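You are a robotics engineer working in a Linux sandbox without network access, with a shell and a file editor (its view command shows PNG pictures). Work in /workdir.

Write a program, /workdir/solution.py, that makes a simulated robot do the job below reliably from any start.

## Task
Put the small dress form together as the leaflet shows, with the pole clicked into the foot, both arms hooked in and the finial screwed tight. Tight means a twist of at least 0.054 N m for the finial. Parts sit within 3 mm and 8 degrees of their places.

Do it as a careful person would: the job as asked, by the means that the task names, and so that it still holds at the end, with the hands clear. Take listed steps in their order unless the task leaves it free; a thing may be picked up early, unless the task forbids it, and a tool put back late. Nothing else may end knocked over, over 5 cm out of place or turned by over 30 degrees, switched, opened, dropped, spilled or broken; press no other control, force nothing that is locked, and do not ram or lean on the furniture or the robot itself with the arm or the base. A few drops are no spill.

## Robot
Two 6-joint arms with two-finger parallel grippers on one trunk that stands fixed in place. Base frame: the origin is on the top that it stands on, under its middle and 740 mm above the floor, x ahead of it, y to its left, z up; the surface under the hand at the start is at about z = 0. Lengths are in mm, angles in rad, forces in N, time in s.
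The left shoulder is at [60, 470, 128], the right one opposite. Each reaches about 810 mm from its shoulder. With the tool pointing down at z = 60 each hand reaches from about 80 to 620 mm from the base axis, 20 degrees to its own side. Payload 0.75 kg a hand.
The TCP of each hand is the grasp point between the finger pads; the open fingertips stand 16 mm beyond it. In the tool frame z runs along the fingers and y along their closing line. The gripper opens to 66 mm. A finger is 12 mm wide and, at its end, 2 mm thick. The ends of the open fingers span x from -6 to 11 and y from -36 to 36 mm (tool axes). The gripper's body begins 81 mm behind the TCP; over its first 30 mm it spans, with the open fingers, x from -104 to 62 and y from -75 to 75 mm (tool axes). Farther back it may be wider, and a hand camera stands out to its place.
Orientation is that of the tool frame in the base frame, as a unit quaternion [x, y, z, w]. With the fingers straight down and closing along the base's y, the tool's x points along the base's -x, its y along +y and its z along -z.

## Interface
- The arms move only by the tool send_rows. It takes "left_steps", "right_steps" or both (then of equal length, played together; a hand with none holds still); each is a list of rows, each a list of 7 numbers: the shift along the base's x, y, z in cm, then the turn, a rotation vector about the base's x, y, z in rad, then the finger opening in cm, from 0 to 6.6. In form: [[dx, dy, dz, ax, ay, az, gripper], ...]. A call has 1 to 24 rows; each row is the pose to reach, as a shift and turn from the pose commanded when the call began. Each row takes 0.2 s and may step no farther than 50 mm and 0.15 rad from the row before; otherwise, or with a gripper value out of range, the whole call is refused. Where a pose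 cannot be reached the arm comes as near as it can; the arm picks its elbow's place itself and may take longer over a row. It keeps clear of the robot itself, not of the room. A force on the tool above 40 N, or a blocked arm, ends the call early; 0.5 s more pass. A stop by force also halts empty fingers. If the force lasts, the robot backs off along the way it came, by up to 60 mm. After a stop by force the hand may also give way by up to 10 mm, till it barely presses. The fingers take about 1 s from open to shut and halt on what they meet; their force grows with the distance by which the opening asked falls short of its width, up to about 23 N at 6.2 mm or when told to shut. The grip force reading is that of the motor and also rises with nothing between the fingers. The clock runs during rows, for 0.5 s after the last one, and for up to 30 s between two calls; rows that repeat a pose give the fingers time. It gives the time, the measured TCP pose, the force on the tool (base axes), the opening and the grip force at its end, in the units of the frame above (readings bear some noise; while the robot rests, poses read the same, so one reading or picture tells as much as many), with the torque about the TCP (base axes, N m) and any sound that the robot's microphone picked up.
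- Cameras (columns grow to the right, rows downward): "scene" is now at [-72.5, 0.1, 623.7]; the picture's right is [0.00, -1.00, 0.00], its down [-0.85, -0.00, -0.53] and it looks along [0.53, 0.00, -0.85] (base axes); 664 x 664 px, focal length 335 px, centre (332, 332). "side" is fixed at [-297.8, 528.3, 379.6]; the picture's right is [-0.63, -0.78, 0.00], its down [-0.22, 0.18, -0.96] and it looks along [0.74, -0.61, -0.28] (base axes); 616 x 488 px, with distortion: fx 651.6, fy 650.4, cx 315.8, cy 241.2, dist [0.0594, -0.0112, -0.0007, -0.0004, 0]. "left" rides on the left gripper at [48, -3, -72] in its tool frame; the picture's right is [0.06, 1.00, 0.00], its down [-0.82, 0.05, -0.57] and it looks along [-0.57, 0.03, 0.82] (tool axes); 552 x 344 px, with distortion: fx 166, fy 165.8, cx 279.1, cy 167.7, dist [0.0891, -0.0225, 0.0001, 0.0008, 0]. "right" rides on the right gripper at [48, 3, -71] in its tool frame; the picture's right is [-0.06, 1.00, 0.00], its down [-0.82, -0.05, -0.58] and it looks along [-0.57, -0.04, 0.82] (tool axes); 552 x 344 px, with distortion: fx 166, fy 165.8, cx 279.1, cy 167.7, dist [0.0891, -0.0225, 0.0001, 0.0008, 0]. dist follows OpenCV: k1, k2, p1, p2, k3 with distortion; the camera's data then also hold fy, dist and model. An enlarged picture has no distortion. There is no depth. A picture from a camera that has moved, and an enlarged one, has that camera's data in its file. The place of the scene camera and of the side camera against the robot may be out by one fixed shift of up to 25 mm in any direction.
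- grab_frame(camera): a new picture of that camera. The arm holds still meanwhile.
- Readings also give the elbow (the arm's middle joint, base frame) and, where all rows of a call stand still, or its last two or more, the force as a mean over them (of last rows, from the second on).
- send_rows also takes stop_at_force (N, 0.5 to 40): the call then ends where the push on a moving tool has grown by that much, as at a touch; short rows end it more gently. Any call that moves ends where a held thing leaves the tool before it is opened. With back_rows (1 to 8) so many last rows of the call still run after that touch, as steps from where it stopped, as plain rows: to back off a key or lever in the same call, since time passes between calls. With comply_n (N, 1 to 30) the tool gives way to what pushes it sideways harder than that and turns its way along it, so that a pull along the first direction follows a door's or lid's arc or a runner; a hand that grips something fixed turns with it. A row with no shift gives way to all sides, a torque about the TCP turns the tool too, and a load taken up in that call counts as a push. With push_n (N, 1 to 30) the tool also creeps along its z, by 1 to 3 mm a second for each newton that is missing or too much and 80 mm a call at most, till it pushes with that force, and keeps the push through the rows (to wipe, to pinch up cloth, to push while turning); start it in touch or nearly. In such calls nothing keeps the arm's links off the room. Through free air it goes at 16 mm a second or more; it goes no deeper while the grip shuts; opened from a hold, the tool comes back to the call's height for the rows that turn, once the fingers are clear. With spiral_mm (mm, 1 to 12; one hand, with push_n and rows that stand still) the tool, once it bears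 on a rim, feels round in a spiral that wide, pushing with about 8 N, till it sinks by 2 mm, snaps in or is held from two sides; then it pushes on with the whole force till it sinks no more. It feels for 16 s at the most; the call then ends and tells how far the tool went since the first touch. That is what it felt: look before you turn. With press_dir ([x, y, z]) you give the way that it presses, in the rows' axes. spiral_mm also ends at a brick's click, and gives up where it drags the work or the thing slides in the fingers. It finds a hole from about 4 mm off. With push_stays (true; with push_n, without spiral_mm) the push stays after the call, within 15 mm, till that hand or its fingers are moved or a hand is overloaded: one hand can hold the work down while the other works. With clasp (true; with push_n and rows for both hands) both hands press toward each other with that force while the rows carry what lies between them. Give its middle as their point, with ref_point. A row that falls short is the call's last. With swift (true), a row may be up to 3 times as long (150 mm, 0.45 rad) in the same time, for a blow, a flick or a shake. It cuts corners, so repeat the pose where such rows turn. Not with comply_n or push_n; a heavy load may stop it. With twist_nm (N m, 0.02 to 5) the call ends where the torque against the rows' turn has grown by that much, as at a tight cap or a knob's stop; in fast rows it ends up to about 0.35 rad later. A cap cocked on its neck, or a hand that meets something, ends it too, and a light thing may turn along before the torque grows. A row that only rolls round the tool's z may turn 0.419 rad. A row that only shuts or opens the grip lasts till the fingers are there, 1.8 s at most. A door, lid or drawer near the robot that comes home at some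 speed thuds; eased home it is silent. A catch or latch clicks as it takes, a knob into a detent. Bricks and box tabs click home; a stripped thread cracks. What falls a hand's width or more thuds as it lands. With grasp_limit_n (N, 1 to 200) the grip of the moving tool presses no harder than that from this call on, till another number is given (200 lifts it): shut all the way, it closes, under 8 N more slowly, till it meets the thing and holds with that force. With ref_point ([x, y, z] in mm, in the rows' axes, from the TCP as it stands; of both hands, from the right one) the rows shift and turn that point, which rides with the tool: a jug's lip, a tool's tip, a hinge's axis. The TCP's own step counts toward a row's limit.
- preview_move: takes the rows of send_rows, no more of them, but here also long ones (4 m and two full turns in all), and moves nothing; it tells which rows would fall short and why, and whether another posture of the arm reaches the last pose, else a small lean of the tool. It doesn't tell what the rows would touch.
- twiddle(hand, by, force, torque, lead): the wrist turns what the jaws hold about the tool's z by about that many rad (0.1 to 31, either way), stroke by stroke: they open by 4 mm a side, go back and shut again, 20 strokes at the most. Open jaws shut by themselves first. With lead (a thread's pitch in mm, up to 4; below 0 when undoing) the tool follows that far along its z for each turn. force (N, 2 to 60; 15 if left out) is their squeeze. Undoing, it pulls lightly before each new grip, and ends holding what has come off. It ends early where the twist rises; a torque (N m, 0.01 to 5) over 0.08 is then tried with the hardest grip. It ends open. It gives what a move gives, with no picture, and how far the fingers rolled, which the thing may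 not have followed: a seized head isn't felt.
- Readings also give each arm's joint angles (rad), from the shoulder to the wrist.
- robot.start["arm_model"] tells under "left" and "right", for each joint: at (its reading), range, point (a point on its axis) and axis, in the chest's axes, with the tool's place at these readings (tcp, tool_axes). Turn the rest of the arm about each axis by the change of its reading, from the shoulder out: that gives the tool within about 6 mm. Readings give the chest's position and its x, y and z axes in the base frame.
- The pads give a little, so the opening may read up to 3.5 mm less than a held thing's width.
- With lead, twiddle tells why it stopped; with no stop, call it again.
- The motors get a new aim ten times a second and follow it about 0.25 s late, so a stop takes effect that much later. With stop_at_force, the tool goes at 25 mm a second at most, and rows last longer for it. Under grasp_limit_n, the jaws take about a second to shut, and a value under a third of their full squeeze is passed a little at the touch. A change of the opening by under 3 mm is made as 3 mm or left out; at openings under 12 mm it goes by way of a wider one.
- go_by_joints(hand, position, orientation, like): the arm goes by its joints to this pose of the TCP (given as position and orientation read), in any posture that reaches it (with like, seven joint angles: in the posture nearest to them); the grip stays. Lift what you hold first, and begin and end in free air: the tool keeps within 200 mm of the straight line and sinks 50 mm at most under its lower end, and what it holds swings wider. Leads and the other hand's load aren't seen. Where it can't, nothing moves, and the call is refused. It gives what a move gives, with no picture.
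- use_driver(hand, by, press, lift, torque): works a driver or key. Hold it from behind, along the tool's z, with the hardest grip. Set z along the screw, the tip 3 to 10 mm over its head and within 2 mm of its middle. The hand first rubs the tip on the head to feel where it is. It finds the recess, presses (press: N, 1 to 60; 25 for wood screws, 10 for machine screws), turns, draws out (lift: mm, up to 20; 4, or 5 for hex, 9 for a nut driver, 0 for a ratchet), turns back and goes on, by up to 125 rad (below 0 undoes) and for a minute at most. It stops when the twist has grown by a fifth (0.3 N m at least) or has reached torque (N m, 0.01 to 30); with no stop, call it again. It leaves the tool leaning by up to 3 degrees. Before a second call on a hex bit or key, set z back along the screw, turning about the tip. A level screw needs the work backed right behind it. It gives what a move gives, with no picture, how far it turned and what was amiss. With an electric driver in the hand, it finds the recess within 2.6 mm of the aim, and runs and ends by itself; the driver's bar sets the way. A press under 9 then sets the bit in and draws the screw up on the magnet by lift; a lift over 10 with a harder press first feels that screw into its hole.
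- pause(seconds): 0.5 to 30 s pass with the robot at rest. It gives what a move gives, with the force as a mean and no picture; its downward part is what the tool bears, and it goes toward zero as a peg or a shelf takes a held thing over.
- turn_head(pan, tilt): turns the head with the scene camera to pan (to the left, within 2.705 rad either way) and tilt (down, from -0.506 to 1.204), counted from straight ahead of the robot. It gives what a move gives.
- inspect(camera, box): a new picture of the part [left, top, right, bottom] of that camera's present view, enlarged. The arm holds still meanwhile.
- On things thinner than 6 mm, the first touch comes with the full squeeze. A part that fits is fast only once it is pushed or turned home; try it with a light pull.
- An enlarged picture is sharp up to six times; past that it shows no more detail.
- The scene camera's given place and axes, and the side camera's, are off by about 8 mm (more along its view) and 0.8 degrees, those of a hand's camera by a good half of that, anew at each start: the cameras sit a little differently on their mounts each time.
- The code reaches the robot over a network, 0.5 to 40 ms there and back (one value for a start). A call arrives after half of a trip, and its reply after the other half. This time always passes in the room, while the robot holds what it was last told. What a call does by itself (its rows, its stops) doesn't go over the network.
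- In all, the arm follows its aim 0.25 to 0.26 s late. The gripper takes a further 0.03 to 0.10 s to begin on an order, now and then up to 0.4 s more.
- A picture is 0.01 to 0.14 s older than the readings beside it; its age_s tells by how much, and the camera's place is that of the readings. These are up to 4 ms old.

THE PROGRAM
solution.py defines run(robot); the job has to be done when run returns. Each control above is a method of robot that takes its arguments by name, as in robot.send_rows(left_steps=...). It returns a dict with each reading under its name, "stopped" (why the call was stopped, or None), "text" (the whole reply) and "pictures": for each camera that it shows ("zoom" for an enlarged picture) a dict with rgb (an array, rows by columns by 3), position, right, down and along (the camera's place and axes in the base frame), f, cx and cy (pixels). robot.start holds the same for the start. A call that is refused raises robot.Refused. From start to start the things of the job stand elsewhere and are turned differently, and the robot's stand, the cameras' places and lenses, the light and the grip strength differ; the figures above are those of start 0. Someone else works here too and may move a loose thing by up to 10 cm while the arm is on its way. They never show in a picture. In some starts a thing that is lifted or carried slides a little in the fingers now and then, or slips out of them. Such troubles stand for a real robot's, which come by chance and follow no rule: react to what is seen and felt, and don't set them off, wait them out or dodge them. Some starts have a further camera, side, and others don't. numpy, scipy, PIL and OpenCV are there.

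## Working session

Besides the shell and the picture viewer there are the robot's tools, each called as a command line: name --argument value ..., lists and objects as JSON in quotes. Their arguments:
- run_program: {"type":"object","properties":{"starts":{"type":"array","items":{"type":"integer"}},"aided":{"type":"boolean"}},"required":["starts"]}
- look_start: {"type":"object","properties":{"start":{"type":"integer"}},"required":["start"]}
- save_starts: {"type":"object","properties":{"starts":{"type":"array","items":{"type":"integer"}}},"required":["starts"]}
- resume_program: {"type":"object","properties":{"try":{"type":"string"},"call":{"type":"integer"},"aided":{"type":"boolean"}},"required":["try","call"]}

Start 0 reads:
clock: 0.0
left_position: [359.4, 215.0, 226.0]
left_orientation: [0.0, 1.0, 0.003, -0.003]
left_contact_force: [0.4, 0.3, -0.3]
left_torque: [-0.04, -0.02, 0.02]
left_gripper_width: 66.0
left_finger_force: 0.1
left_joint angles: [0.705, 0.122, 0.0, 1.424, 0.0, 1.606, 0.705]
left_elbow: [133.1, 408.1, 419.1]
right_position: [338.8, -102.2, 224.5]
right_orientation: [-0.001, 1.0, -0.004, -0.003]
right_contact_force: [-1.5, -0.2, -0.2]
right_torque: [-0.04, -0.03, -0.01]
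right_gripper_width: 66.0
right_finger_force: 0.0
right_joint angles: [0.923, 0.379, 0.0, 1.059, -0.002, 1.714, 0.92]
right_elbow: [160.8, -337.1, 385.2]
chest position: [0.1, -0.1, 128.0]
chest axes: [[1.0, 0.0004, 0.0], [-0.0004, 1.0, 0.0], [0.0, 0.0, 1.0]]
head pan, tilt: [0.002, 1.014]
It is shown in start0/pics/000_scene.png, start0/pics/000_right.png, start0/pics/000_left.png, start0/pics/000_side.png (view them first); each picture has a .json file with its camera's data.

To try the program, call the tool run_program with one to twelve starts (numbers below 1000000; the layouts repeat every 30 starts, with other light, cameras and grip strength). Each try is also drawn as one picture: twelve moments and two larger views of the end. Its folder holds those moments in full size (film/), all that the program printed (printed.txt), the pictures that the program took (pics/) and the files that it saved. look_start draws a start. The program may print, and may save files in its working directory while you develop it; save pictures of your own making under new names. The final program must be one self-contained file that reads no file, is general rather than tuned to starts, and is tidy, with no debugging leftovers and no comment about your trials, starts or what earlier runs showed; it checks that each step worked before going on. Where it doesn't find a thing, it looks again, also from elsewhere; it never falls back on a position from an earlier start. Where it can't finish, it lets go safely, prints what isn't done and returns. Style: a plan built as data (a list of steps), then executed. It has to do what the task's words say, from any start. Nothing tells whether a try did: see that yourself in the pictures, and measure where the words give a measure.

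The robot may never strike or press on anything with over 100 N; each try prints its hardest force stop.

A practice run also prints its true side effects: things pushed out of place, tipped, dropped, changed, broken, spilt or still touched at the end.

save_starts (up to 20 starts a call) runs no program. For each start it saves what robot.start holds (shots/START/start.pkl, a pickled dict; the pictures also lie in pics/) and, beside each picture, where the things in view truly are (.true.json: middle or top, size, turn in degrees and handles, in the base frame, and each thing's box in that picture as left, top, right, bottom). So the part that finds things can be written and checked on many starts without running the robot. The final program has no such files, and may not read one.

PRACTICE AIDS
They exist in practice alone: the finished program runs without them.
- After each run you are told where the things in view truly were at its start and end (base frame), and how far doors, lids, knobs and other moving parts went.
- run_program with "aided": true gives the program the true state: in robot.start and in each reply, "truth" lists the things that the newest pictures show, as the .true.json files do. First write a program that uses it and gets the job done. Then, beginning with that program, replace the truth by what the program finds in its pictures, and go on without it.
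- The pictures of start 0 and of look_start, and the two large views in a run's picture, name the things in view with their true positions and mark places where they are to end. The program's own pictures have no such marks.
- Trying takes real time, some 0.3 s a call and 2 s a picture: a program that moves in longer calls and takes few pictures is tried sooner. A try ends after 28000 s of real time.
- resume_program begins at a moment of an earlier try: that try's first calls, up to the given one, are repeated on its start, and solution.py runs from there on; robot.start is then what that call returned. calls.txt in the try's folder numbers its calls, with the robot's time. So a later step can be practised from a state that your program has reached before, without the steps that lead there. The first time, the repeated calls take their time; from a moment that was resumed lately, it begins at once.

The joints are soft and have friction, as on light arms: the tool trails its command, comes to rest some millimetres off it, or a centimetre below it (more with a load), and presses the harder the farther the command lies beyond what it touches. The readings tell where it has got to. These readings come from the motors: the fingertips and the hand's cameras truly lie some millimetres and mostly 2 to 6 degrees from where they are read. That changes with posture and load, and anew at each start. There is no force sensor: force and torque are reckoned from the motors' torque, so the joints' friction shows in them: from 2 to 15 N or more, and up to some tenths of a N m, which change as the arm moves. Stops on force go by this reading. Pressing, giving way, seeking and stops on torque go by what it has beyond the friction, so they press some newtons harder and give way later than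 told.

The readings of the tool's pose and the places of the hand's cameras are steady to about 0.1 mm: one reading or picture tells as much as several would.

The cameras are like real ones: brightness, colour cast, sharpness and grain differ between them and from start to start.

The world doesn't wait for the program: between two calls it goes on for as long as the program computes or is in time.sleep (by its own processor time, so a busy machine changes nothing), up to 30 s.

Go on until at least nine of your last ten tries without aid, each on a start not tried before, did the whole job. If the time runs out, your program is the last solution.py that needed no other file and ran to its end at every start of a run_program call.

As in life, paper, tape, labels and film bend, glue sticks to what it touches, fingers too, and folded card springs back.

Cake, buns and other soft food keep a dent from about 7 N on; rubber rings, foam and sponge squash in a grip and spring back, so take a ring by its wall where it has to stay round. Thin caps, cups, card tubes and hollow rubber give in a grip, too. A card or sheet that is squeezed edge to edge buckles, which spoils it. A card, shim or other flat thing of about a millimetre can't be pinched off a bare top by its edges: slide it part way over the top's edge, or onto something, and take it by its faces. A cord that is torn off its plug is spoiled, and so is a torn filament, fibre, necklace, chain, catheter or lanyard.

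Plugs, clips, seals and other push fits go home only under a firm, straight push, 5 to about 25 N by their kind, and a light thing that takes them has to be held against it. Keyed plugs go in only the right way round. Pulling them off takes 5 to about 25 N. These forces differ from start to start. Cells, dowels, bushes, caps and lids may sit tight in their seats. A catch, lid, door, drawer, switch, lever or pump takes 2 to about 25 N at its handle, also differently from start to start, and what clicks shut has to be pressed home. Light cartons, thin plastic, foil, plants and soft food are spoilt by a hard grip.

```bash
cd /workdir; ls -laR . | head -50; cat start0/pics/*.json; nproc; free -g; python3 -c "import cv2, scipy, numpy; print(cv2.__version__, scipy.__version__, numpy.__version__)"; python3 --version
```

```text
.:
total 16
drwxr-xr-x  4 agent agent 4096 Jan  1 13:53 .
drwxr-xr-x 22 root  root  4096 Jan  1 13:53 ..
drwxr-xr-x  2 agent agent 4096 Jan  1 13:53 pics
drwxr-xr-x  3 agent agent 4096 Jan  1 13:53 start0

./pics:
total 8
drwxr-xr-x 2 agent agent 4096 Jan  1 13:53 .
drwxr-xr-x 4 agent agent 4096 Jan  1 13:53 ..

./start0:
total 12
drwxr-xr-x 3 agent agent 4096 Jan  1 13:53 .
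drwxr-xr-x 4 agent agent 4096 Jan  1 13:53 ..
drwxr-xr-x 2 agent agent 4096 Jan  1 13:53 pics

./start0/pics:
total 1592
drwxr-xr-x 2 agent agent   4096 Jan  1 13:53 .
drwxr-xr-x 3 agent agent   4096 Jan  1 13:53 ..
-rw-r--r-- 1 agent agent    273 Jan  1  1970 000_left.json
-rw-r--r-- 1 agent agent 281348 Jan  1  1970 000_left.png
-rw-r--r-- 1 agent agent    274 Jan  1  1970 000_right.json
-rw-r--r-- 1 agent agent 285278 Jan  1  1970 000_right.png
-rw-r--r-- 1 agent agent    190 Jan  1  1970 000_scene.json
-rw-r--r-- 1 agent agent 610560 Jan  1  1970 000_scene.png
-rw-r--r-- 1 agent agent    276 Jan  1  1970 000_side.json
-rw-r--r-- 1 agent agent 421227 Jan  1  1970 000_side.png
{"position": [312.4, 211.3, 298.5], "right": [-0.0612, 0.9981, 0.0072], "down": [0.8209, 0.0463, 0.5692], "along": [0.5678, 0.0408, -0.8221], "f": 166.0, "cx": 279.1, "cy": 167.7, "fy": 165.8, "dist": [0.0891, -0.0225, 0.0001, 0.0008, 0], "model": "radial", "age_s": 0.021}{"position": [291.9, -99.0, 296.3], "right": [0.057, 0.9984, -0.0098], "down": [0.8199, -0.0412, 0.5711], "along": [0.5697, -0.0406, -0.8209], "f": 166.0, "cx": 279.1, "cy": 167.7, "fy": 165.8, "dist": [0.0891, -0.0225, 0.0001, 0.0008, 0], "model": "radial", "age_s": 0.031}{"position": [-72.5, 0.1, 623.7], "right": [0.0026, -1.0, 0.0], "down": [-0.8491, -0.0022, -0.5282], "along": [0.5282, 0.0014, -0.8491], "f": 335.1, "cx": 332.0, "cy": 332.0, "age_s": 0.029}{"position": [-297.8, 528.3, 379.6], "right": [-0.6317, -0.7752, 0.0], "down": [-0.2199, 0.1792, -0.9589], "along": [0.7434, -0.6057, -0.2837], "f": 651.6, "cx": 315.8, "cy": 241.2, "fy": 650.4, "dist": [0.0594, -0.0112, -0.0007, -0.0004, 0], "model": "radial", "age_s": 0.04}2
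               total        used        free      shared  buff/cache   available
Mem:               3           0           3           0           0           3
Swap:              0           0           0
4.12.0 1.16.1 2.3.5
Python 3.13.15
```

View /workdir/start0/pics/000_scene.png

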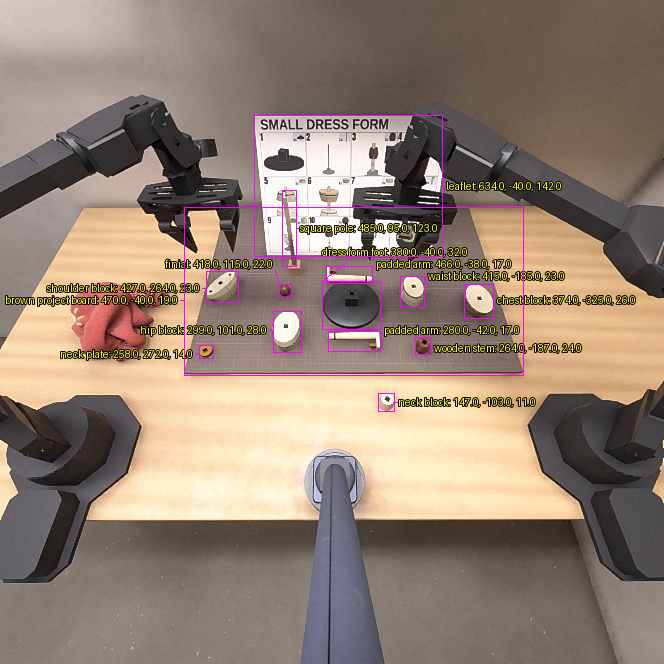

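View /workdir/start0/pics/000_right.png

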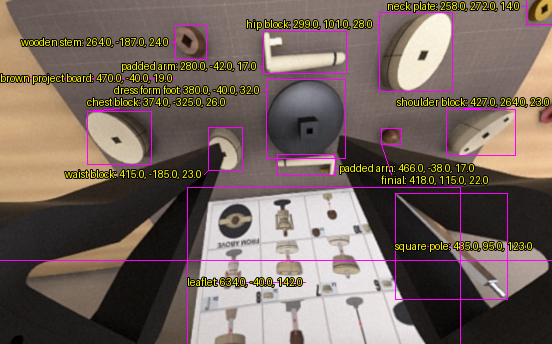

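View /workdir/start0/pics/000_left.png

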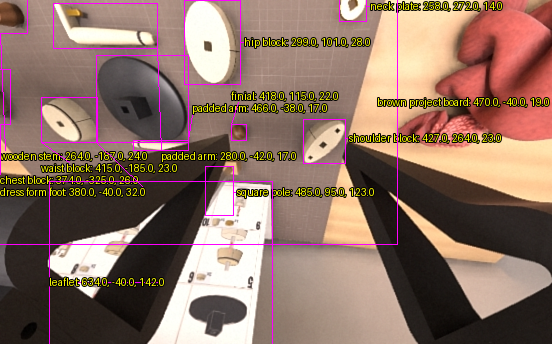

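View /workdir/start0/pics/000_side.png

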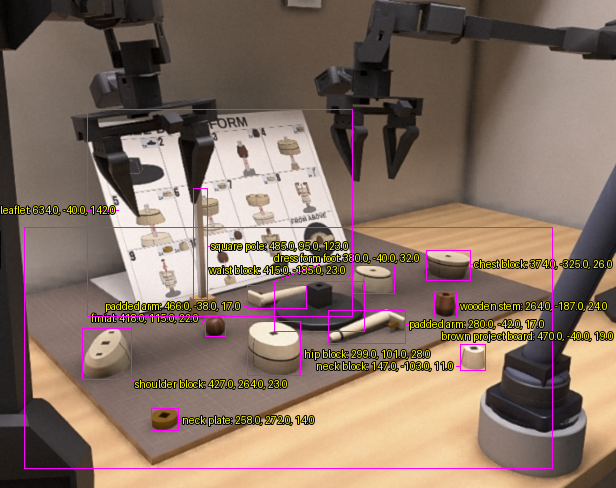

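save_starts --starts '[0,1,2,3,4,5,6,7,8,9,10,11,12,13,14,15,16,17,18,19]'

```text
shots/0: start.pkl, pics/000_scene.true.json, pics/000_right.true.json, pics/000_left.true.json, pics/000_side.true.json
shots/1: start.pkl, pics/000_scene.true.json, pics/000_right.true.json, pics/000_left.true.json, pics/000_side.true.json
shots/2: start.pkl, pics/000_scene.true.json, pics/000_right.true.json, pics/000_left.true.json, pics/000_side.true.json
shots/3: start.pkl, pics/000_scene.true.json, pics/000_right.true.json, pics/000_left.true.json, pics/000_side.true.json
shots/4: start.pkl, pics/000_scene.true.json, pics/000_right.true.json, pics/000_left.true.json, pics/000_side.true.json
shots/5: start.pkl, pics/000_scene.true.json, pics/000_right.true.json, pics/000_left.true.json, pics/000_side.true.json
shots/6: start.pkl, pics/000_scene.true.json, pics/000_right.true.json, pics/000_left.true.json, pics/000_side.true.json
shots/7: start.pkl, pics/000_scene.true.json, pics/000_right.true.json, pics/000_left.true.json, pics/000_side.true.json
shots/8: start.pkl, pics/000_scene.true.json, pics/000_right.true.json, pics/000_left.true.json, pics/000_side.true.json
shots/9: start.pkl, pics/000_scene.true.json, pics/000_right.true.json, pics/000_left.true.json, pics/000_side.true.json
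shots/10: start.pkl, pics/000_scene.true.json, pics/000_right.true.json, pics/000_left.true.json, pics/000_side.true.json
shots/11: start.pkl, pics/000_scene.true.json, pics/000_right.true.json, pics/000_left.true.json, pics/000_side.true.json
shots/12: start.pkl, pics/000_scene.true.json, pics/000_right.true.json, pics/000_left.true.json, pics/000_side.true.json
shots/13: start.pkl, pics/000_scene.true.json, pics/000_right.true.json, pics/000_left.true.json, pics/000_side.true.json
shots/14: start.pkl, pics/000_scene.true.json, pics/000_right.true.json, pics/000_left.true.json, pics/000_side.true.json
shots/15: start.pkl, pics/000_scene.true.json, pics/000_right.true.json, pics/000_left.true.json, pics/000_side.true.json
shots/16: start.pkl, pics/000_scene.true.json, pics/000_right.true.json, pics/000_left.true.json, pics/000_side.true.json
shots/17: start.pkl, pics/000_scene.true.json, pics/000_right.true.json, pics/000_left.true.json, pics/000_side.true.json
shots/18: start.pkl, pics/000_scene.true.json, pics/000_right.true.json, pics/000_left.true.json, pics/000_side.true.json
shots/19: start.pkl, pics/000_scene.true.json, pics/000_right.true.json, pics/000_left.true.json, pics/000_side.true.json
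```

```bash
cd /workdir; ls shots shots/0 shots/0/pics; cat shots/0/pics/*scene*.true.json; python3 -c "
import pickle
d=pickle.load(open('shots/0/start.pkl','rb'))
for k,v in d.items():
    if k=='pictures':
        for c,p in v.items(): print(c,{a:(b if a!='rgb' else b.shape) for a,b in p.items()})
    else: print(k,repr(v))
"
```

```text
shots:
0
1
10
11
12
13
14
15
16
17
18
19
2
3
4
5
6
7
8
9

shots/0:
pics
start.pkl

shots/0/pics:
000_left.json
000_left.png
000_left.true.json
000_right.json
000_right.png
000_right.true.json
000_scene.json
000_scene.png
000_scene.true.json
000_side.json
000_side.png
000_side.true.json
{"time_s": 0.0, "things": [{"name": "wooden stem", "centre": [264.0, -187.0, 24.0], "size": [32.0, 32.0, 30.0], "yaw": -42.0, "tilt": 0, "foot_top_z": [9.0, 39.0], "box": [415, 337, 430, 354]}, {"name": "hip block", "centre": [299.0, 101.0, 28.0], "size": [84.0, 58.0, 38.0], "yaw": -6.0, "tilt": 0, "foot_top_z": [9.0, 47.0], "box": [273, 311, 301, 352]}, {"name": "waist block", "centre": [415.0, -185.0, 23.0], "size": [78.0, 54.0, 27.0], "yaw": -173.0, "tilt": 0, "foot_top_z": [9.0, 36.0], "box": [400, 276, 424, 307]}, {"name": "chest block", "centre": [374.0, -325.0, 26.0], "size": [80.0, 56.0, 34.0], "yaw": -173.0, "tilt": 0, "foot_top_z": [9.0, 43.0], "box": [464, 284, 493, 318]}, {"name": "shoulder block", "centre": [427.0, 264.0, 23.0], "size": [88.0, 56.0, 27.0], "yaw": -36.0, "tilt": 0, "foot_top_z": [9.0, 36.0], "box": [206, 271, 238, 302]}, {"name": "neck block", "centre": [147.0, -103.0, 11.0], "size": [33.0, 31.0, 22.0], "yaw": -35.0, "tilt": 0, "foot_top_z": [0.0, 22.0], "box": [378, 393, 394, 411]}, {"name": "neck plate", "centre": [258.0, 272.0, 14.0], "size": [27.0, 27.0, 9.0], "yaw": -148.0, "tilt": 0, "foot_top_z": [9.0, 18.0], "box":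 [199, 345, 213, 358]}, {"name": "padded arm", "centre": [280.0, -42.0, 17.0], "size": [43.0, 19.0, 111.0], "yaw": 0.0, "tilt": 88, "foot_top_z": [6.0, 29.0], "box": [328, 331, 380, 351]}, {"name": "padded arm", "centre": [466.0, -38.0, 17.0], "size": [43.0, 19.0, 111.0], "yaw": -180.0, "tilt": 88, "foot_top_z": [6.0, 29.0], "box": [326, 266, 372, 283]}, {"name": "square pole", "centre": [485.0, 95.0, 123.0], "size": [9.0, 9.0, 228.0], "yaw": -90.0, "tilt": 0, "foot_top_z": [9.0, 237.0], "box": [282, 190, 296, 266]}, {"name": "finial", "centre": [418.0, 115.0, 22.0], "size": [27.0, 27.0, 25.0], "yaw": -101.0, "tilt": 0, "foot_top_z": [9.0, 34.0], "box": [279, 284, 291, 297]}, {"name": "dress form foot", "centre": [380.0, -40.0, 32.0], "size": [132.0, 132.0, 45.0], "yaw": -90.0, "tilt": 0, "foot_top_z": [9.0, 54.0], "box": [322, 281, 380, 329]}, {"name": "brown project board", "centre": [470.0, -40.0, 19.0], "size": [700.0, 520.0, 37.0], "yaw": -90.0, "tilt": 0, "foot_top_z": [0.0, 37.0], "box": [184, 207, 523, 375]}, {"name": "leaflet", "centre": [634.0, -40.0, 142.0], "size": [420.0, 193.0, 265.0], "yaw": -90.0, "tilt": 0, "foot_top_z": [9.0, 274.0], "box": [254, 115, 442, 256]}]}stopped None
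text 'clock: 0.0\nleft_position: [359.4, 215.0, 226.0]\nleft_orientation: [0.0, 1.0, 0.003, -0.003]\nleft_contact_force: [0.4, 0.3, -0.3]\nleft_torque: [-0.04, -0.02, 0.02]\nleft_gripper_width: 66.0\nleft_finger_force: 0.1\nleft_joint angles: [0.705, 0.122, 0.0, 1.424, 0.0, 1.606, 0.705]\nleft_elbow: [133.1, 408.1, 419.1]\nright_position: [338.8, -102.2, 224.5]\nright_orientation: [-0.001, 1.0, -0.004, -0.003]\nright_contact_force: [-1.5, -0.2, -0.2]\nright_torque: [-0.04, -0.03, -0.01]\nright_gripper_width: 66.0\nright_finger_force: 0.0\nright_joint angles: [0.923, 0.379, 0.0, 1.059, -0.002, 1.714, 0.92]\nright_elbow: [160.8, -337.1, 385.2]\nchest position: [0.1, -0.1, 128.0]\nchest axes: [[1.0, 0.0004, 0.0], [-0.0004, 1.0, 0.0], [0.0, 0.0, 1.0]]\nhead pan, tilt: [0.002, 1.014]'
clock 0.0
left_position [359.4, 215.0, 226.0]
left_orientation [0.0, 1.0, 0.003, -0.003]
left_contact_force [0.4, 0.3, -0.3]
left_torque [-0.04, -0.02, 0.02]
left_gripper_width 66.0
left_finger_force 0.1
left_joint angles [0.705, 0.122, 0.0, 1.424, 0.0, 1.606, 0.705]
left_elbow [133.1, 408.1, 419.1]
right_position [338.8, -102.2, 224.5]
right_orientation [-0.001, 1.0, -0.004, -0.003]
right_contact_force [-1.5, -0.2, -0.2]
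right_torque [-0.04, -0.03, -0.01]
right_gripper_width 66.0
right_finger_force 0.0
right_joint angles [0.923, 0.379, 0.0, 1.059, -0.002, 1.714, 0.92]
right_elbow [160.8, -337.1, 385.2]
chest position [0.1, -0.1, 128.0]
chest axes [[1.0, 0.0004, 0.0], [-0.0004, 1.0, 0.0], [0.0, 0.0, 1.0]]
head pan, tilt [0.002, 1.014]
scene {'position': array([-7.250e+01,  1.000e-01,  6.237e+02]), 'right': array([ 0.0026, -1.    ,  0.    ]), 'down': array([-0.8491, -0.0022, -0.5282]), 'along': array([ 0.5282,  0.0014, -0.8491]), 'f': 335.1, 'cx': 332.0, 'cy': 332.0, 'age_s': 0.029, 'rgb': (664, 664, 3)}
right {'position': array([291.9, -99. , 296.3]), 'right': array([ 0.057 ,  0.9984, -0.0098]), 'down': array([ 0.8199, -0.0412,  0.5711]), 'along': array([ 0.5697, -0.0406, -0.8209]), 'f': 166.0, 'cx': 279.1, 'cy': 167.7, 'fy': 165.8, 'dist': array([ 0.0891, -0.0225,  0.0001,  0.0008,  0.    ]), 'model': 'radial', 'age_s': 0.031, 'rgb': (344, 552, 3)}
left {'position': array([312.4, 211.3, 298.5]), 'right': array([-0.0612,  0.9981,  0.0072]), 'down': array([0.8209, 0.0463, 0.5692]), 'along': array([ 0.5678,  0.0408, -0.8221]), 'f': 166.0, 'cx': 279.1, 'cy': 167.7, 'fy': 165.8, 'dist': array([ 0.0891, -0.0225,  0.0001,  0.0008,  0.    ]), 'model': 'radial', 'age_s': 0.021, 'rgb': (344, 552, 3)}
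side {'position': array([-297.8,  528.3,  379.6]), 'right': array([-0.6317, -0.7752,  0.    ]), 'down': array([-0.2199,  0.1792, -0.9589]), 'along': array([ 0.7434, -0.6057, -0.2837]), 'f': 651.6, 'cx': 315.8, 'cy': 241.2, 'fy': 650.4, 'dist': array([ 0.0594, -0.0112, -0.0007, -0.0004,  0.    ]), 'model': 'radial', 'age_s': 0.04, 'rgb': (488, 616, 3)}
arm_model {'left': {'at': [0.70599, 0.122, 0.0, 1.42454, 0.0, 1.60553, 0.70459], 'range': [[-3.05433, 3.05433], [-1.81514, 1.22173], [0.0, 0.0], [0.03491, 3.10669], [-3.05433, 3.05433], [-1.8326, 2.19911], [-3.05433, 3.05433]], 'point': [[60.0, 470.0, -48.0], [60.0, 470.0, 0.0], [60.0, 470.0, 0.0], [132.8, 408.0, 290.6], [284.9, 278.3, 295.4], [361.0, 213.4, 297.9], [360.2, 214.1, 193.1]], 'axis': [[0.0, 0.0, -1.0], [0.6487, 0.761, 0.0], [0.0, 0.0, 0.0], [0.6487, 0.761, 0.0], [-0.7608, 0.6485, -0.0243], [0.6487, 0.761, -0.0001], [0.008, -0.0067, 0.9999]], 'slides': [False, False, False, False, False, False, False], 'tcp': [359.5, 214.7, 98.1], 'tool_axes': [[-1.0, 0.0005, 0.0072], [0.0006, 1.0, 0.0067], [-0.0072, 0.0067, -1.0]]}, 'right': {'at': [0.92258, 0.37874, 0.0, 1.05994, -0.0014, 1.71391, 0.92049], 'range': [[-3.05433, 3.05433], [-1.81514, 1.22173], [0.0, 0.0], [0.03491, 3.10669], [-3.05433, 3.05433], [-1.8326, 2.19911], [-3.05433, 3.05433]], 'point': [[60.0, -470.0, -48.0], [60.0, -470.0, 0.0], [60.0, -470.0, 0.0], [160.4, -337.5, 256.8], [280.1, -179.4, 283.1], [339.9, -100.4, 296.3], [339.4, -101.4, 191.6]], 'axis': [[0.0, 0.0, 1.0], [-0.7971, 0.6038, 0.0], [0.0, 0.0, 0.0], [-0.7971, 0.6038, 0.0], [0.5985, 0.7902, 0.1318], [-0.797, 0.604, -0.0013], [-0.0055, -0.0095, -0.9999]], 'slides': [False, False, False, False, False, False, False], 'tcp': [338.9, -102.3, 96.6], 'tool_axes': [[-1.0, -0.001, 0.0047], [-0.0011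, 1.0, -0.0095], [-0.0047, -0.0095, -0.9999]]}}
```

save_starts --starts '[20,21,22,23,24,25,26,27,28,29,30,31,32,33,34,35,36,37,38,39]'

```text
shots/20: start.pkl, pics/000_scene.true.json, pics/000_right.true.json, pics/000_left.true.json, pics/000_side.true.json
shots/21: start.pkl, pics/000_scene.true.json, pics/000_right.true.json, pics/000_left.true.json, pics/000_side.true.json
shots/22: start.pkl, pics/000_scene.true.json, pics/000_right.true.json, pics/000_left.true.json, pics/000_side.true.json
shots/23: start.pkl, pics/000_scene.true.json, pics/000_right.true.json, pics/000_left.true.json, pics/000_side.true.json
shots/24: start.pkl, pics/000_scene.true.json, pics/000_right.true.json, pics/000_left.true.json, pics/000_side.true.json
shots/25: start.pkl, pics/000_scene.true.json, pics/000_right.true.json, pics/000_left.true.json, pics/000_side.true.json
shots/26: start.pkl, pics/000_scene.true.json, pics/000_right.true.json, pics/000_left.true.json, pics/000_side.true.json
shots/27: start.pkl, pics/000_scene.true.json, pics/000_right.true.json, pics/000_left.true.json, pics/000_side.true.json
shots/28: start.pkl, pics/000_scene.true.json, pics/000_right.true.json, pics/000_left.true.json, pics/000_side.true.json
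shots/29: start.pkl, pics/000_scene.true.json, pics/000_right.true.json, pics/000_left.true.json, pics/000_side.true.json
shots/30: start.pkl, pics/000_scene.true.json, pics/000_right.true.json, pics/000_left.true.json, pics/000_side.true.json
shots/31: start.pkl, pics/000_scene.true.json, pics/000_right.true.json, pics/000_left.true.json, pics/000_side.true.json
shots/32: start.pkl, pics/000_scene.true.json, pics/000_right.true.json, pics/000_left.true.json, pics/000_side.true.json
shots/33: start.pkl, pics/000_scene.true.json, pics/000_right.true.json, pics/000_left.true.json, pics/000_side.true.json
shots/34: start.pkl, pics/000_scene.true.json, pics/000_right.true.json, pics/000_left.true.json, pics/000_side.true.json
shots/35: start.pkl, pics/000_scene.true.json, pics/000_right.true.json, pics/000_left.true.json, pics/000_side.true.json
shots/36: start.pkl, pics/000_scene.true.json, pics/000_right.true.json, pics/000_left.true.json, pics/000_side.true.json
shots/37: start.pkl, pics/000_scene.true.json, pics/000_right.true.json, pics/000_left.true.json, pics/000_side.true.json
shots/38: start.pkl, pics/000_scene.true.json, pics/000_right.true.json, pics/000_left.true.json, pics/000_side.true.json
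shots/39: start.pkl, pics/000_scene.true.json, pics/000_right.true.json, pics/000_left.true.json, pics/000_side.true.json
```

```bash
cd /workdir; cat > solution.py <<'E'
import numpy as np
from PIL import Image
def run(robot):
    print([m for m in dir(robot) if not m.startswith('_')])
    r=robot.send_rows(right_steps=[[-1.0*i,-3*i,1*i,0,0,0,6.6] for i in range(1,9)],left_steps=[[-1.0*i,1.5*i,1*i,0,0,0,6.6] for i in range(1,9)])
    print(r['text'], r.keys(), r['pictures'].keys())
    r=robot.grab_frame(camera='scene'); print(r['text'])
    for i,b in enumerate([[250,110,450,265],[255,125,355,215],[345,125,445,215],[255,170,355,260],[345,170,445,260]]):
        r=robot.inspect(camera='scene',box=b)
        p=r['pictures']['zoom']
        print(r['text'],{k:(v if k!='rgb' else v.shape) for k,v in p.items()})
    r=robot.inspect(camera='scene',box=[180,180,360,360])
    r=robot.inspect(camera='scene',box=[320,240,500,420])
E
python3 - <<'E'
from PIL import Image
ims=[Image.open(f'/workdir/shots/{i}/pics/000_scene.png').crop((100,80,564,440)) for i in range(12)]
W=Image.new('RGB',(464*4,360*3))
for i,m in enumerate(ims): W.paste(m,(464*(i%4),360*(i//4)))
W.save('/workdir/m1.png')
E
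```

```text
(no output)
```

run_program --starts '[0]' --aided true

```text
start 0: the program ran to its end; ended at 2 s after 9 calls; force stops 0; side effects: none; picture: runs/003_start0/film.png
truly, at the start (base frame, mm): wooden stem middle [264.0, -187.0, 24.0], turned -42.0 degrees; hip block middle [299.0, 101.0, 28.0], turned -6.0 degrees; waist block middle [415.0, -185.0, 23.0], turned -173.0 degrees; chest block middle [374.0, -325.0, 26.0], turned -173.0 degrees; shoulder block middle [427.0, 264.0, 23.0], turned -36.0 degrees; neck block middle [147.0, -103.0, 11.0], turned -35.0 degrees; neck plate middle [258.0, 272.0, 14.0], turned -148.0 degrees; padded arm middle [280.0, -42.0, 17.0], turned 0.0 degrees; padded arm middle [466.0, -38.0, 17.0], turned -180.0 degrees; square pole middle [485.0, 95.0, 123.0], turned -90.0 degrees; finial middle [418.0, 115.0, 22.0], turned -101.0 degrees; dress form foot middle [380.0, -40.0, 32.0], turned -90.0 degrees; brown project board middle [470.0, -40.0, 19.0], turned -90.0 degrees; leaflet middle [634.0, -40.0, 142.0], turned -90.0 degrees
truly, at the end (base frame, mm): wooden stem middle [264.0, -187.0, 24.0], turned -42.0 degrees; hip block middle [299.0, 101.0, 28.0], turned -6.0 degrees; waist block middle [415.0, -185.0, 23.0], turned -173.0 degrees; chest block middle [374.0, -325.0, 26.0], turned -173.0 degrees; shoulder block middle [427.0, 264.0, 23.0], turned -36.0 degrees; neck block middle [147.0, -103.0, 11.0], turned -35.0 degrees; neck plate middle [258.0, 272.0, 14.0], turned -148.0 degrees; padded arm middle [280.0, -42.0, 17.0], turned 0.0 degrees; padded arm middle [466.0, -38.0, 17.0], turned -180.0 degrees; square pole middle [485.0, 95.0, 123.0], turned -90.0 degrees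; finial middle [418.0, 115.0, 22.0], turned -101.0 degrees; dress form foot middle [380.0, -40.0, 32.0], turned -90.0 degrees
r_force: 0.0
right_joint angles: [0.572, -0.356, 0.0, 1.663, -0.003, 1.834, 0.569]
right_elbow: [18.9, -495.9, 429.9]
left joints allow a turn about the tool's z of: [3.491, -2.443]
right joints allow a turn about the tool's z of: [2.443, -3.491]
chest position: [0.1, -0.1, 128.0]
chest axes: [[1.0, 0.0, 0.0], [0.0, 1.0, 0.0], [0.0, 0.0, 1.0]]
head pan, tilt: [0.002, 1.014] dict_keys(['stopped', 'text', 'clock', 'left_position', 'left_orientation', 'left_contact_force', 'left_torque', 'left_gripper_width', 'left_finger_force', 'left_joint angles', 'left_elbow', 'right_position', 'right_orientation', 'right_contact_force', 'right_torque', 'right_gripper_width', 'right_finger_force', 'right_joint angles', 'right_elbow', "left joints allow a turn about the tool's z of", "right joints allow a turn about the tool's z of", 'chest position', 'chest axes', 'head pan, tilt', 'truth', 'pictures']) dict_keys([])
taken
3.32 times; it has an f, cx and cy of its own {'position': array([-7.250e+01,  2.000e-01,  6.237e+02]), 'right': array([ 0.0022, -1.    ,  0.    ]), 'down': array([-0.8491, -0.0019, -0.5282]), 'along': array([ 0.5282,  0.0012, -0.8491]), 'f': 1112.5, 'cx': 272.2, 'cy': 811.7, 'age_s': 0.018, 'rgb': (664, 664, 3)}
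6.64 times; it has an f, cx and cy of its own {'position': array([-7.250e+01,  2.000e-01,  6.237e+02]), 'right': array([ 0.0022, -1.    ,  0.    ]), 'down': array([-0.8491, -0.0019, -0.5282]), 'along': array([ 0.5282,  0.0012, -0.8491]), 'f': 2225.0, 'cx': 511.3, 'cy': 1407.7, 'age_s': 0.048, 'rgb': (664, 664, 3)}
6.64 times; it has an f, cx and cy of its own {'position': array([-7.250e+01,  2.000e-01,  6.237e+02]), 'right': array([ 0.0022, -1.    ,  0.    ]), 'down': array([-0.8491, -0.0019, -0.5282]), 'along': array([ 0.5282,  0.0012, -0.8491]), 'f': 2225.0, 'cx': -86.3, 'cy': 1407.7, 'age_s': 0.025, 'rgb': (664, 664, 3)}
6.64 times; it has an f, cx and cy of its own {'position': array([-7.250e+01,  2.000e-01,  6.237e+02]), 'right': array([ 0.0022, -1.    ,  0.    ]), 'down': array([-0.8491, -0.0019, -0.5282]), 'along': array([ 0.5282,  0.0012, -0.8491]), 'f': 2225.0, 'cx': 511.3, 'cy': 1108.9, 'age_s': 0.045, 'rgb': (664, 664, 3)}
6.64 times; it has an f, cx and cy of its own {'position': array([-7.250e+01,  2.000e-01,  6.237e+02]), 'right': array([ 0.0022, -1.    ,  0.    ]), 'down': array([-0.8491, -0.0019, -0.5282]), 'along': array([ 0.5282,  0.0012, -0.8491]), 'f': 2225.0, 'cx': -86.3, 'cy': 1108.9, 'age_s': 0.021, 'rgb': (664, 664, 3)}
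```

View /workdir/m1.png

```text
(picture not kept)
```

```bash
cd /workdir; ls -R runs/003_start0 | head -60; cat runs/003_start0/calls.txt; head -c 3000 runs/003_start0/printed.txt
```

```text
runs/003_start0:
calls.txt
film
film.png
pics
printed.txt
solution.py

runs/003_start0/film:
00_0s.png
01_0s.png
02_0s.png
03_2s.png
04_2s.png
05_2s.png
06_2s.png
07_2s.png
08_2s.png
09_2s.png
10_2s.png
11_2s.png

runs/003_start0/pics:
000_left.json
000_left.png
000_right.json
000_right.png
000_scene.json
000_scene.png
000_side.json
000_side.png
002_scene.json
002_scene.png
003_zoom.json
003_zoom.png
004_zoom.json
004_zoom.png
005_zoom.json
005_zoom.png
006_zoom.json
006_zoom.png
007_zoom.json
007_zoom.png
008_zoom.json
008_zoom.png
009_zoom.json
009_zoom.png
1 2.1 s send_rows
2 2.1 s grab_frame
3 2.2 s inspect
4 2.2 s inspect
5 2.2 s inspect
6 2.2 s inspect
7 2.2 s inspect
8 2.3 s inspect
9 2.3 s inspect
['Refused', 'start']
clock: 2.1
left_position: [283.0, 329.7, 306.9]
left_orientation: [0.0, 1.0, 0.003, -0.003]
left_contact_force: [10.1, -8.1, 6.7]
left_torque: [-0.13, -0.4, 0.08]
left_gripper_width: 66.0
left_finger_force: 0.1
left_joint angles: [0.562, -0.279, 0.0, 1.602, 0.0, 1.829, 0.56]
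left_elbow: [38.0, 484.0, 432.7]
right_position: [262.9, -339.8, 308.2]
right_orientation: [-0.001, 1.0, -0.001, 0.001]
right_contact_force: [8.6, 7.3, 8.5]
right_torque: [0.16, -0.39, -0.05]
right_gripper_width: 66.0
right_finger_force: 0.0
right_joint angles: [0.572, -0.356, 0.0, 1.663, -0.003, 1.834, 0.569]
right_elbow: [18.9, -495.9, 429.9]
left joints allow a turn about the tool's z of: [3.491, -2.443]
right joints allow a turn about the tool's z of: [2.443, -3.491]
chest position: [0.1, -0.1, 128.0]
chest axes: [[1.0, 0.0, 0.0], [0.0, 1.0, 0.0], [0.0, 0.0, 1.0]]
head pan, tilt: [0.002, 1.014] dict_keys(['stopped', 'text', 'clock', 'left_position', 'left_orientation', 'left_contact_force', 'left_torque', 'left_gripper_width', 'left_finger_force', 'left_joint angles', 'left_elbow', 'right_position', 'right_orientation', 'right_contact_force', 'right_torque', 'right_gripper_width', 'right_finger_force', 'right_joint angles', 'right_elbow', "left joints allow a turn about the tool's z of", "right joints allow a turn about the tool's z of", 'chest position', 'chest axes', 'head pan, tilt', 'truth', 'pictures']) dict_keys([])
taken
3.32 times; it has an f, cx and cy of its own {'position': array([-7.250e+01,  2.000e-01,  6.237e+02]), 'right': array([ 0.0022, -1.    ,  0.    ]), 'down': array([-0.8491, -0.0019, -0.5282]), 'along': array([ 0.5282,  0.0012, -0.8491]), 'f': 1112.5, 'cx': 272.2, 'cy': 811.7, 'age_s': 0.018, 'rgb': (664, 664, 3)}
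6.64 times; it has an f, cx and cy of its own {'position': array([-7.250e+01,  2.000e-01,  6.237e+02]), 'right': array([ 0.0022, -1.    ,  0.    ]), 'down': array([-0.8491, -0.0019, -0.5282]), 'along': array([ 0.5282,  0.0012, -0.8491]), 'f': 2225.0, 'cx': 511.3, 'cy': 1407.7, 'age_s': 0.048, 'rgb': (664, 664, 3)}
6.64 times; it has an f, cx and cy of its own {'position': array([-7.250e+01,  2.000e-01,  6.237e+02]), 'right': array([ 0.0022, -1.    ,  0.    ]), 'down': array([-0.8491, -0.0019, -0.5282]), 'along': array([ 0.5282,  0.0012, -0.8491]), 'f': 2225.0, 'cx': -86.3, 'cy': 1407.7, 'age_s': 0.025, 'rgb': (664, 664, 3)}
6.64 times; it has an f, cx and cy of its own {'position': array([-7.250e+01,  2.000e-01,  6.237e+02]), 'right': array([ 0.0022, -1.    ,  0.    ]), 'down': array([-0.8491, -0.0019, -0.5282]), 'along': array([ 0.5282,  0.0012, -0.8491]), 'f': 2225.0, 'cx': 511.3, 'cy': 1108.9, 'age_s': 0.045, 'rgb': (664, 664, 3)}
6.64 times; it has an f, cx and cy of its own {'position': array([-7.250e+01,  2.000e-01,  6.237e+02]), 'right': array([ 0.0022, -1.    ,  0.    ]), 'down': array([-0.8491, -0.0019, -0.5282]), 'along': array([ 0.5282,  0.0012, -0.8491]), 'f': 2225.0, 'cx': -86.3, 'cy': 1108.9, 'age_s': 0.0
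```

```bash
cd /workdir; cat > mont.py <<'E'
import sys
from PIL import Image
def mont(files,out,cols=2,scale=1.0):
    ims=[Image.open(f).convert('RGB') if isinstance(f,str) else f for f in files]
    ims=[m.resize((int(m.width*scale),int(m.height*scale)),Image.LANCZOS) for m in ims]
    w=max(m.width for m in ims);h=max(m.height for m in ims)
    rows=(len(ims)+cols-1)//cols
    W=Image.new('RGB',(w*cols,h*rows))
    for i,m in enumerate(ims): W.paste(m,(w*(i%cols),h*(i//cols)))
    W.save(out)
if __name__=='__main__':
    mont(sys.argv[4:],sys.argv[1],int(sys.argv[2]),float(sys.argv[3]))
E
P=runs/003_start0/pics; python3 mont.py m1.png 2 1 $P/004_zoom.png $P/005_zoom.png $P/006_zoom.png $P/007_zoom.png; python3 mont.py m2.png 2 1 $P/008_zoom.png $P/009_zoom.png
```

```text
(no output)
```

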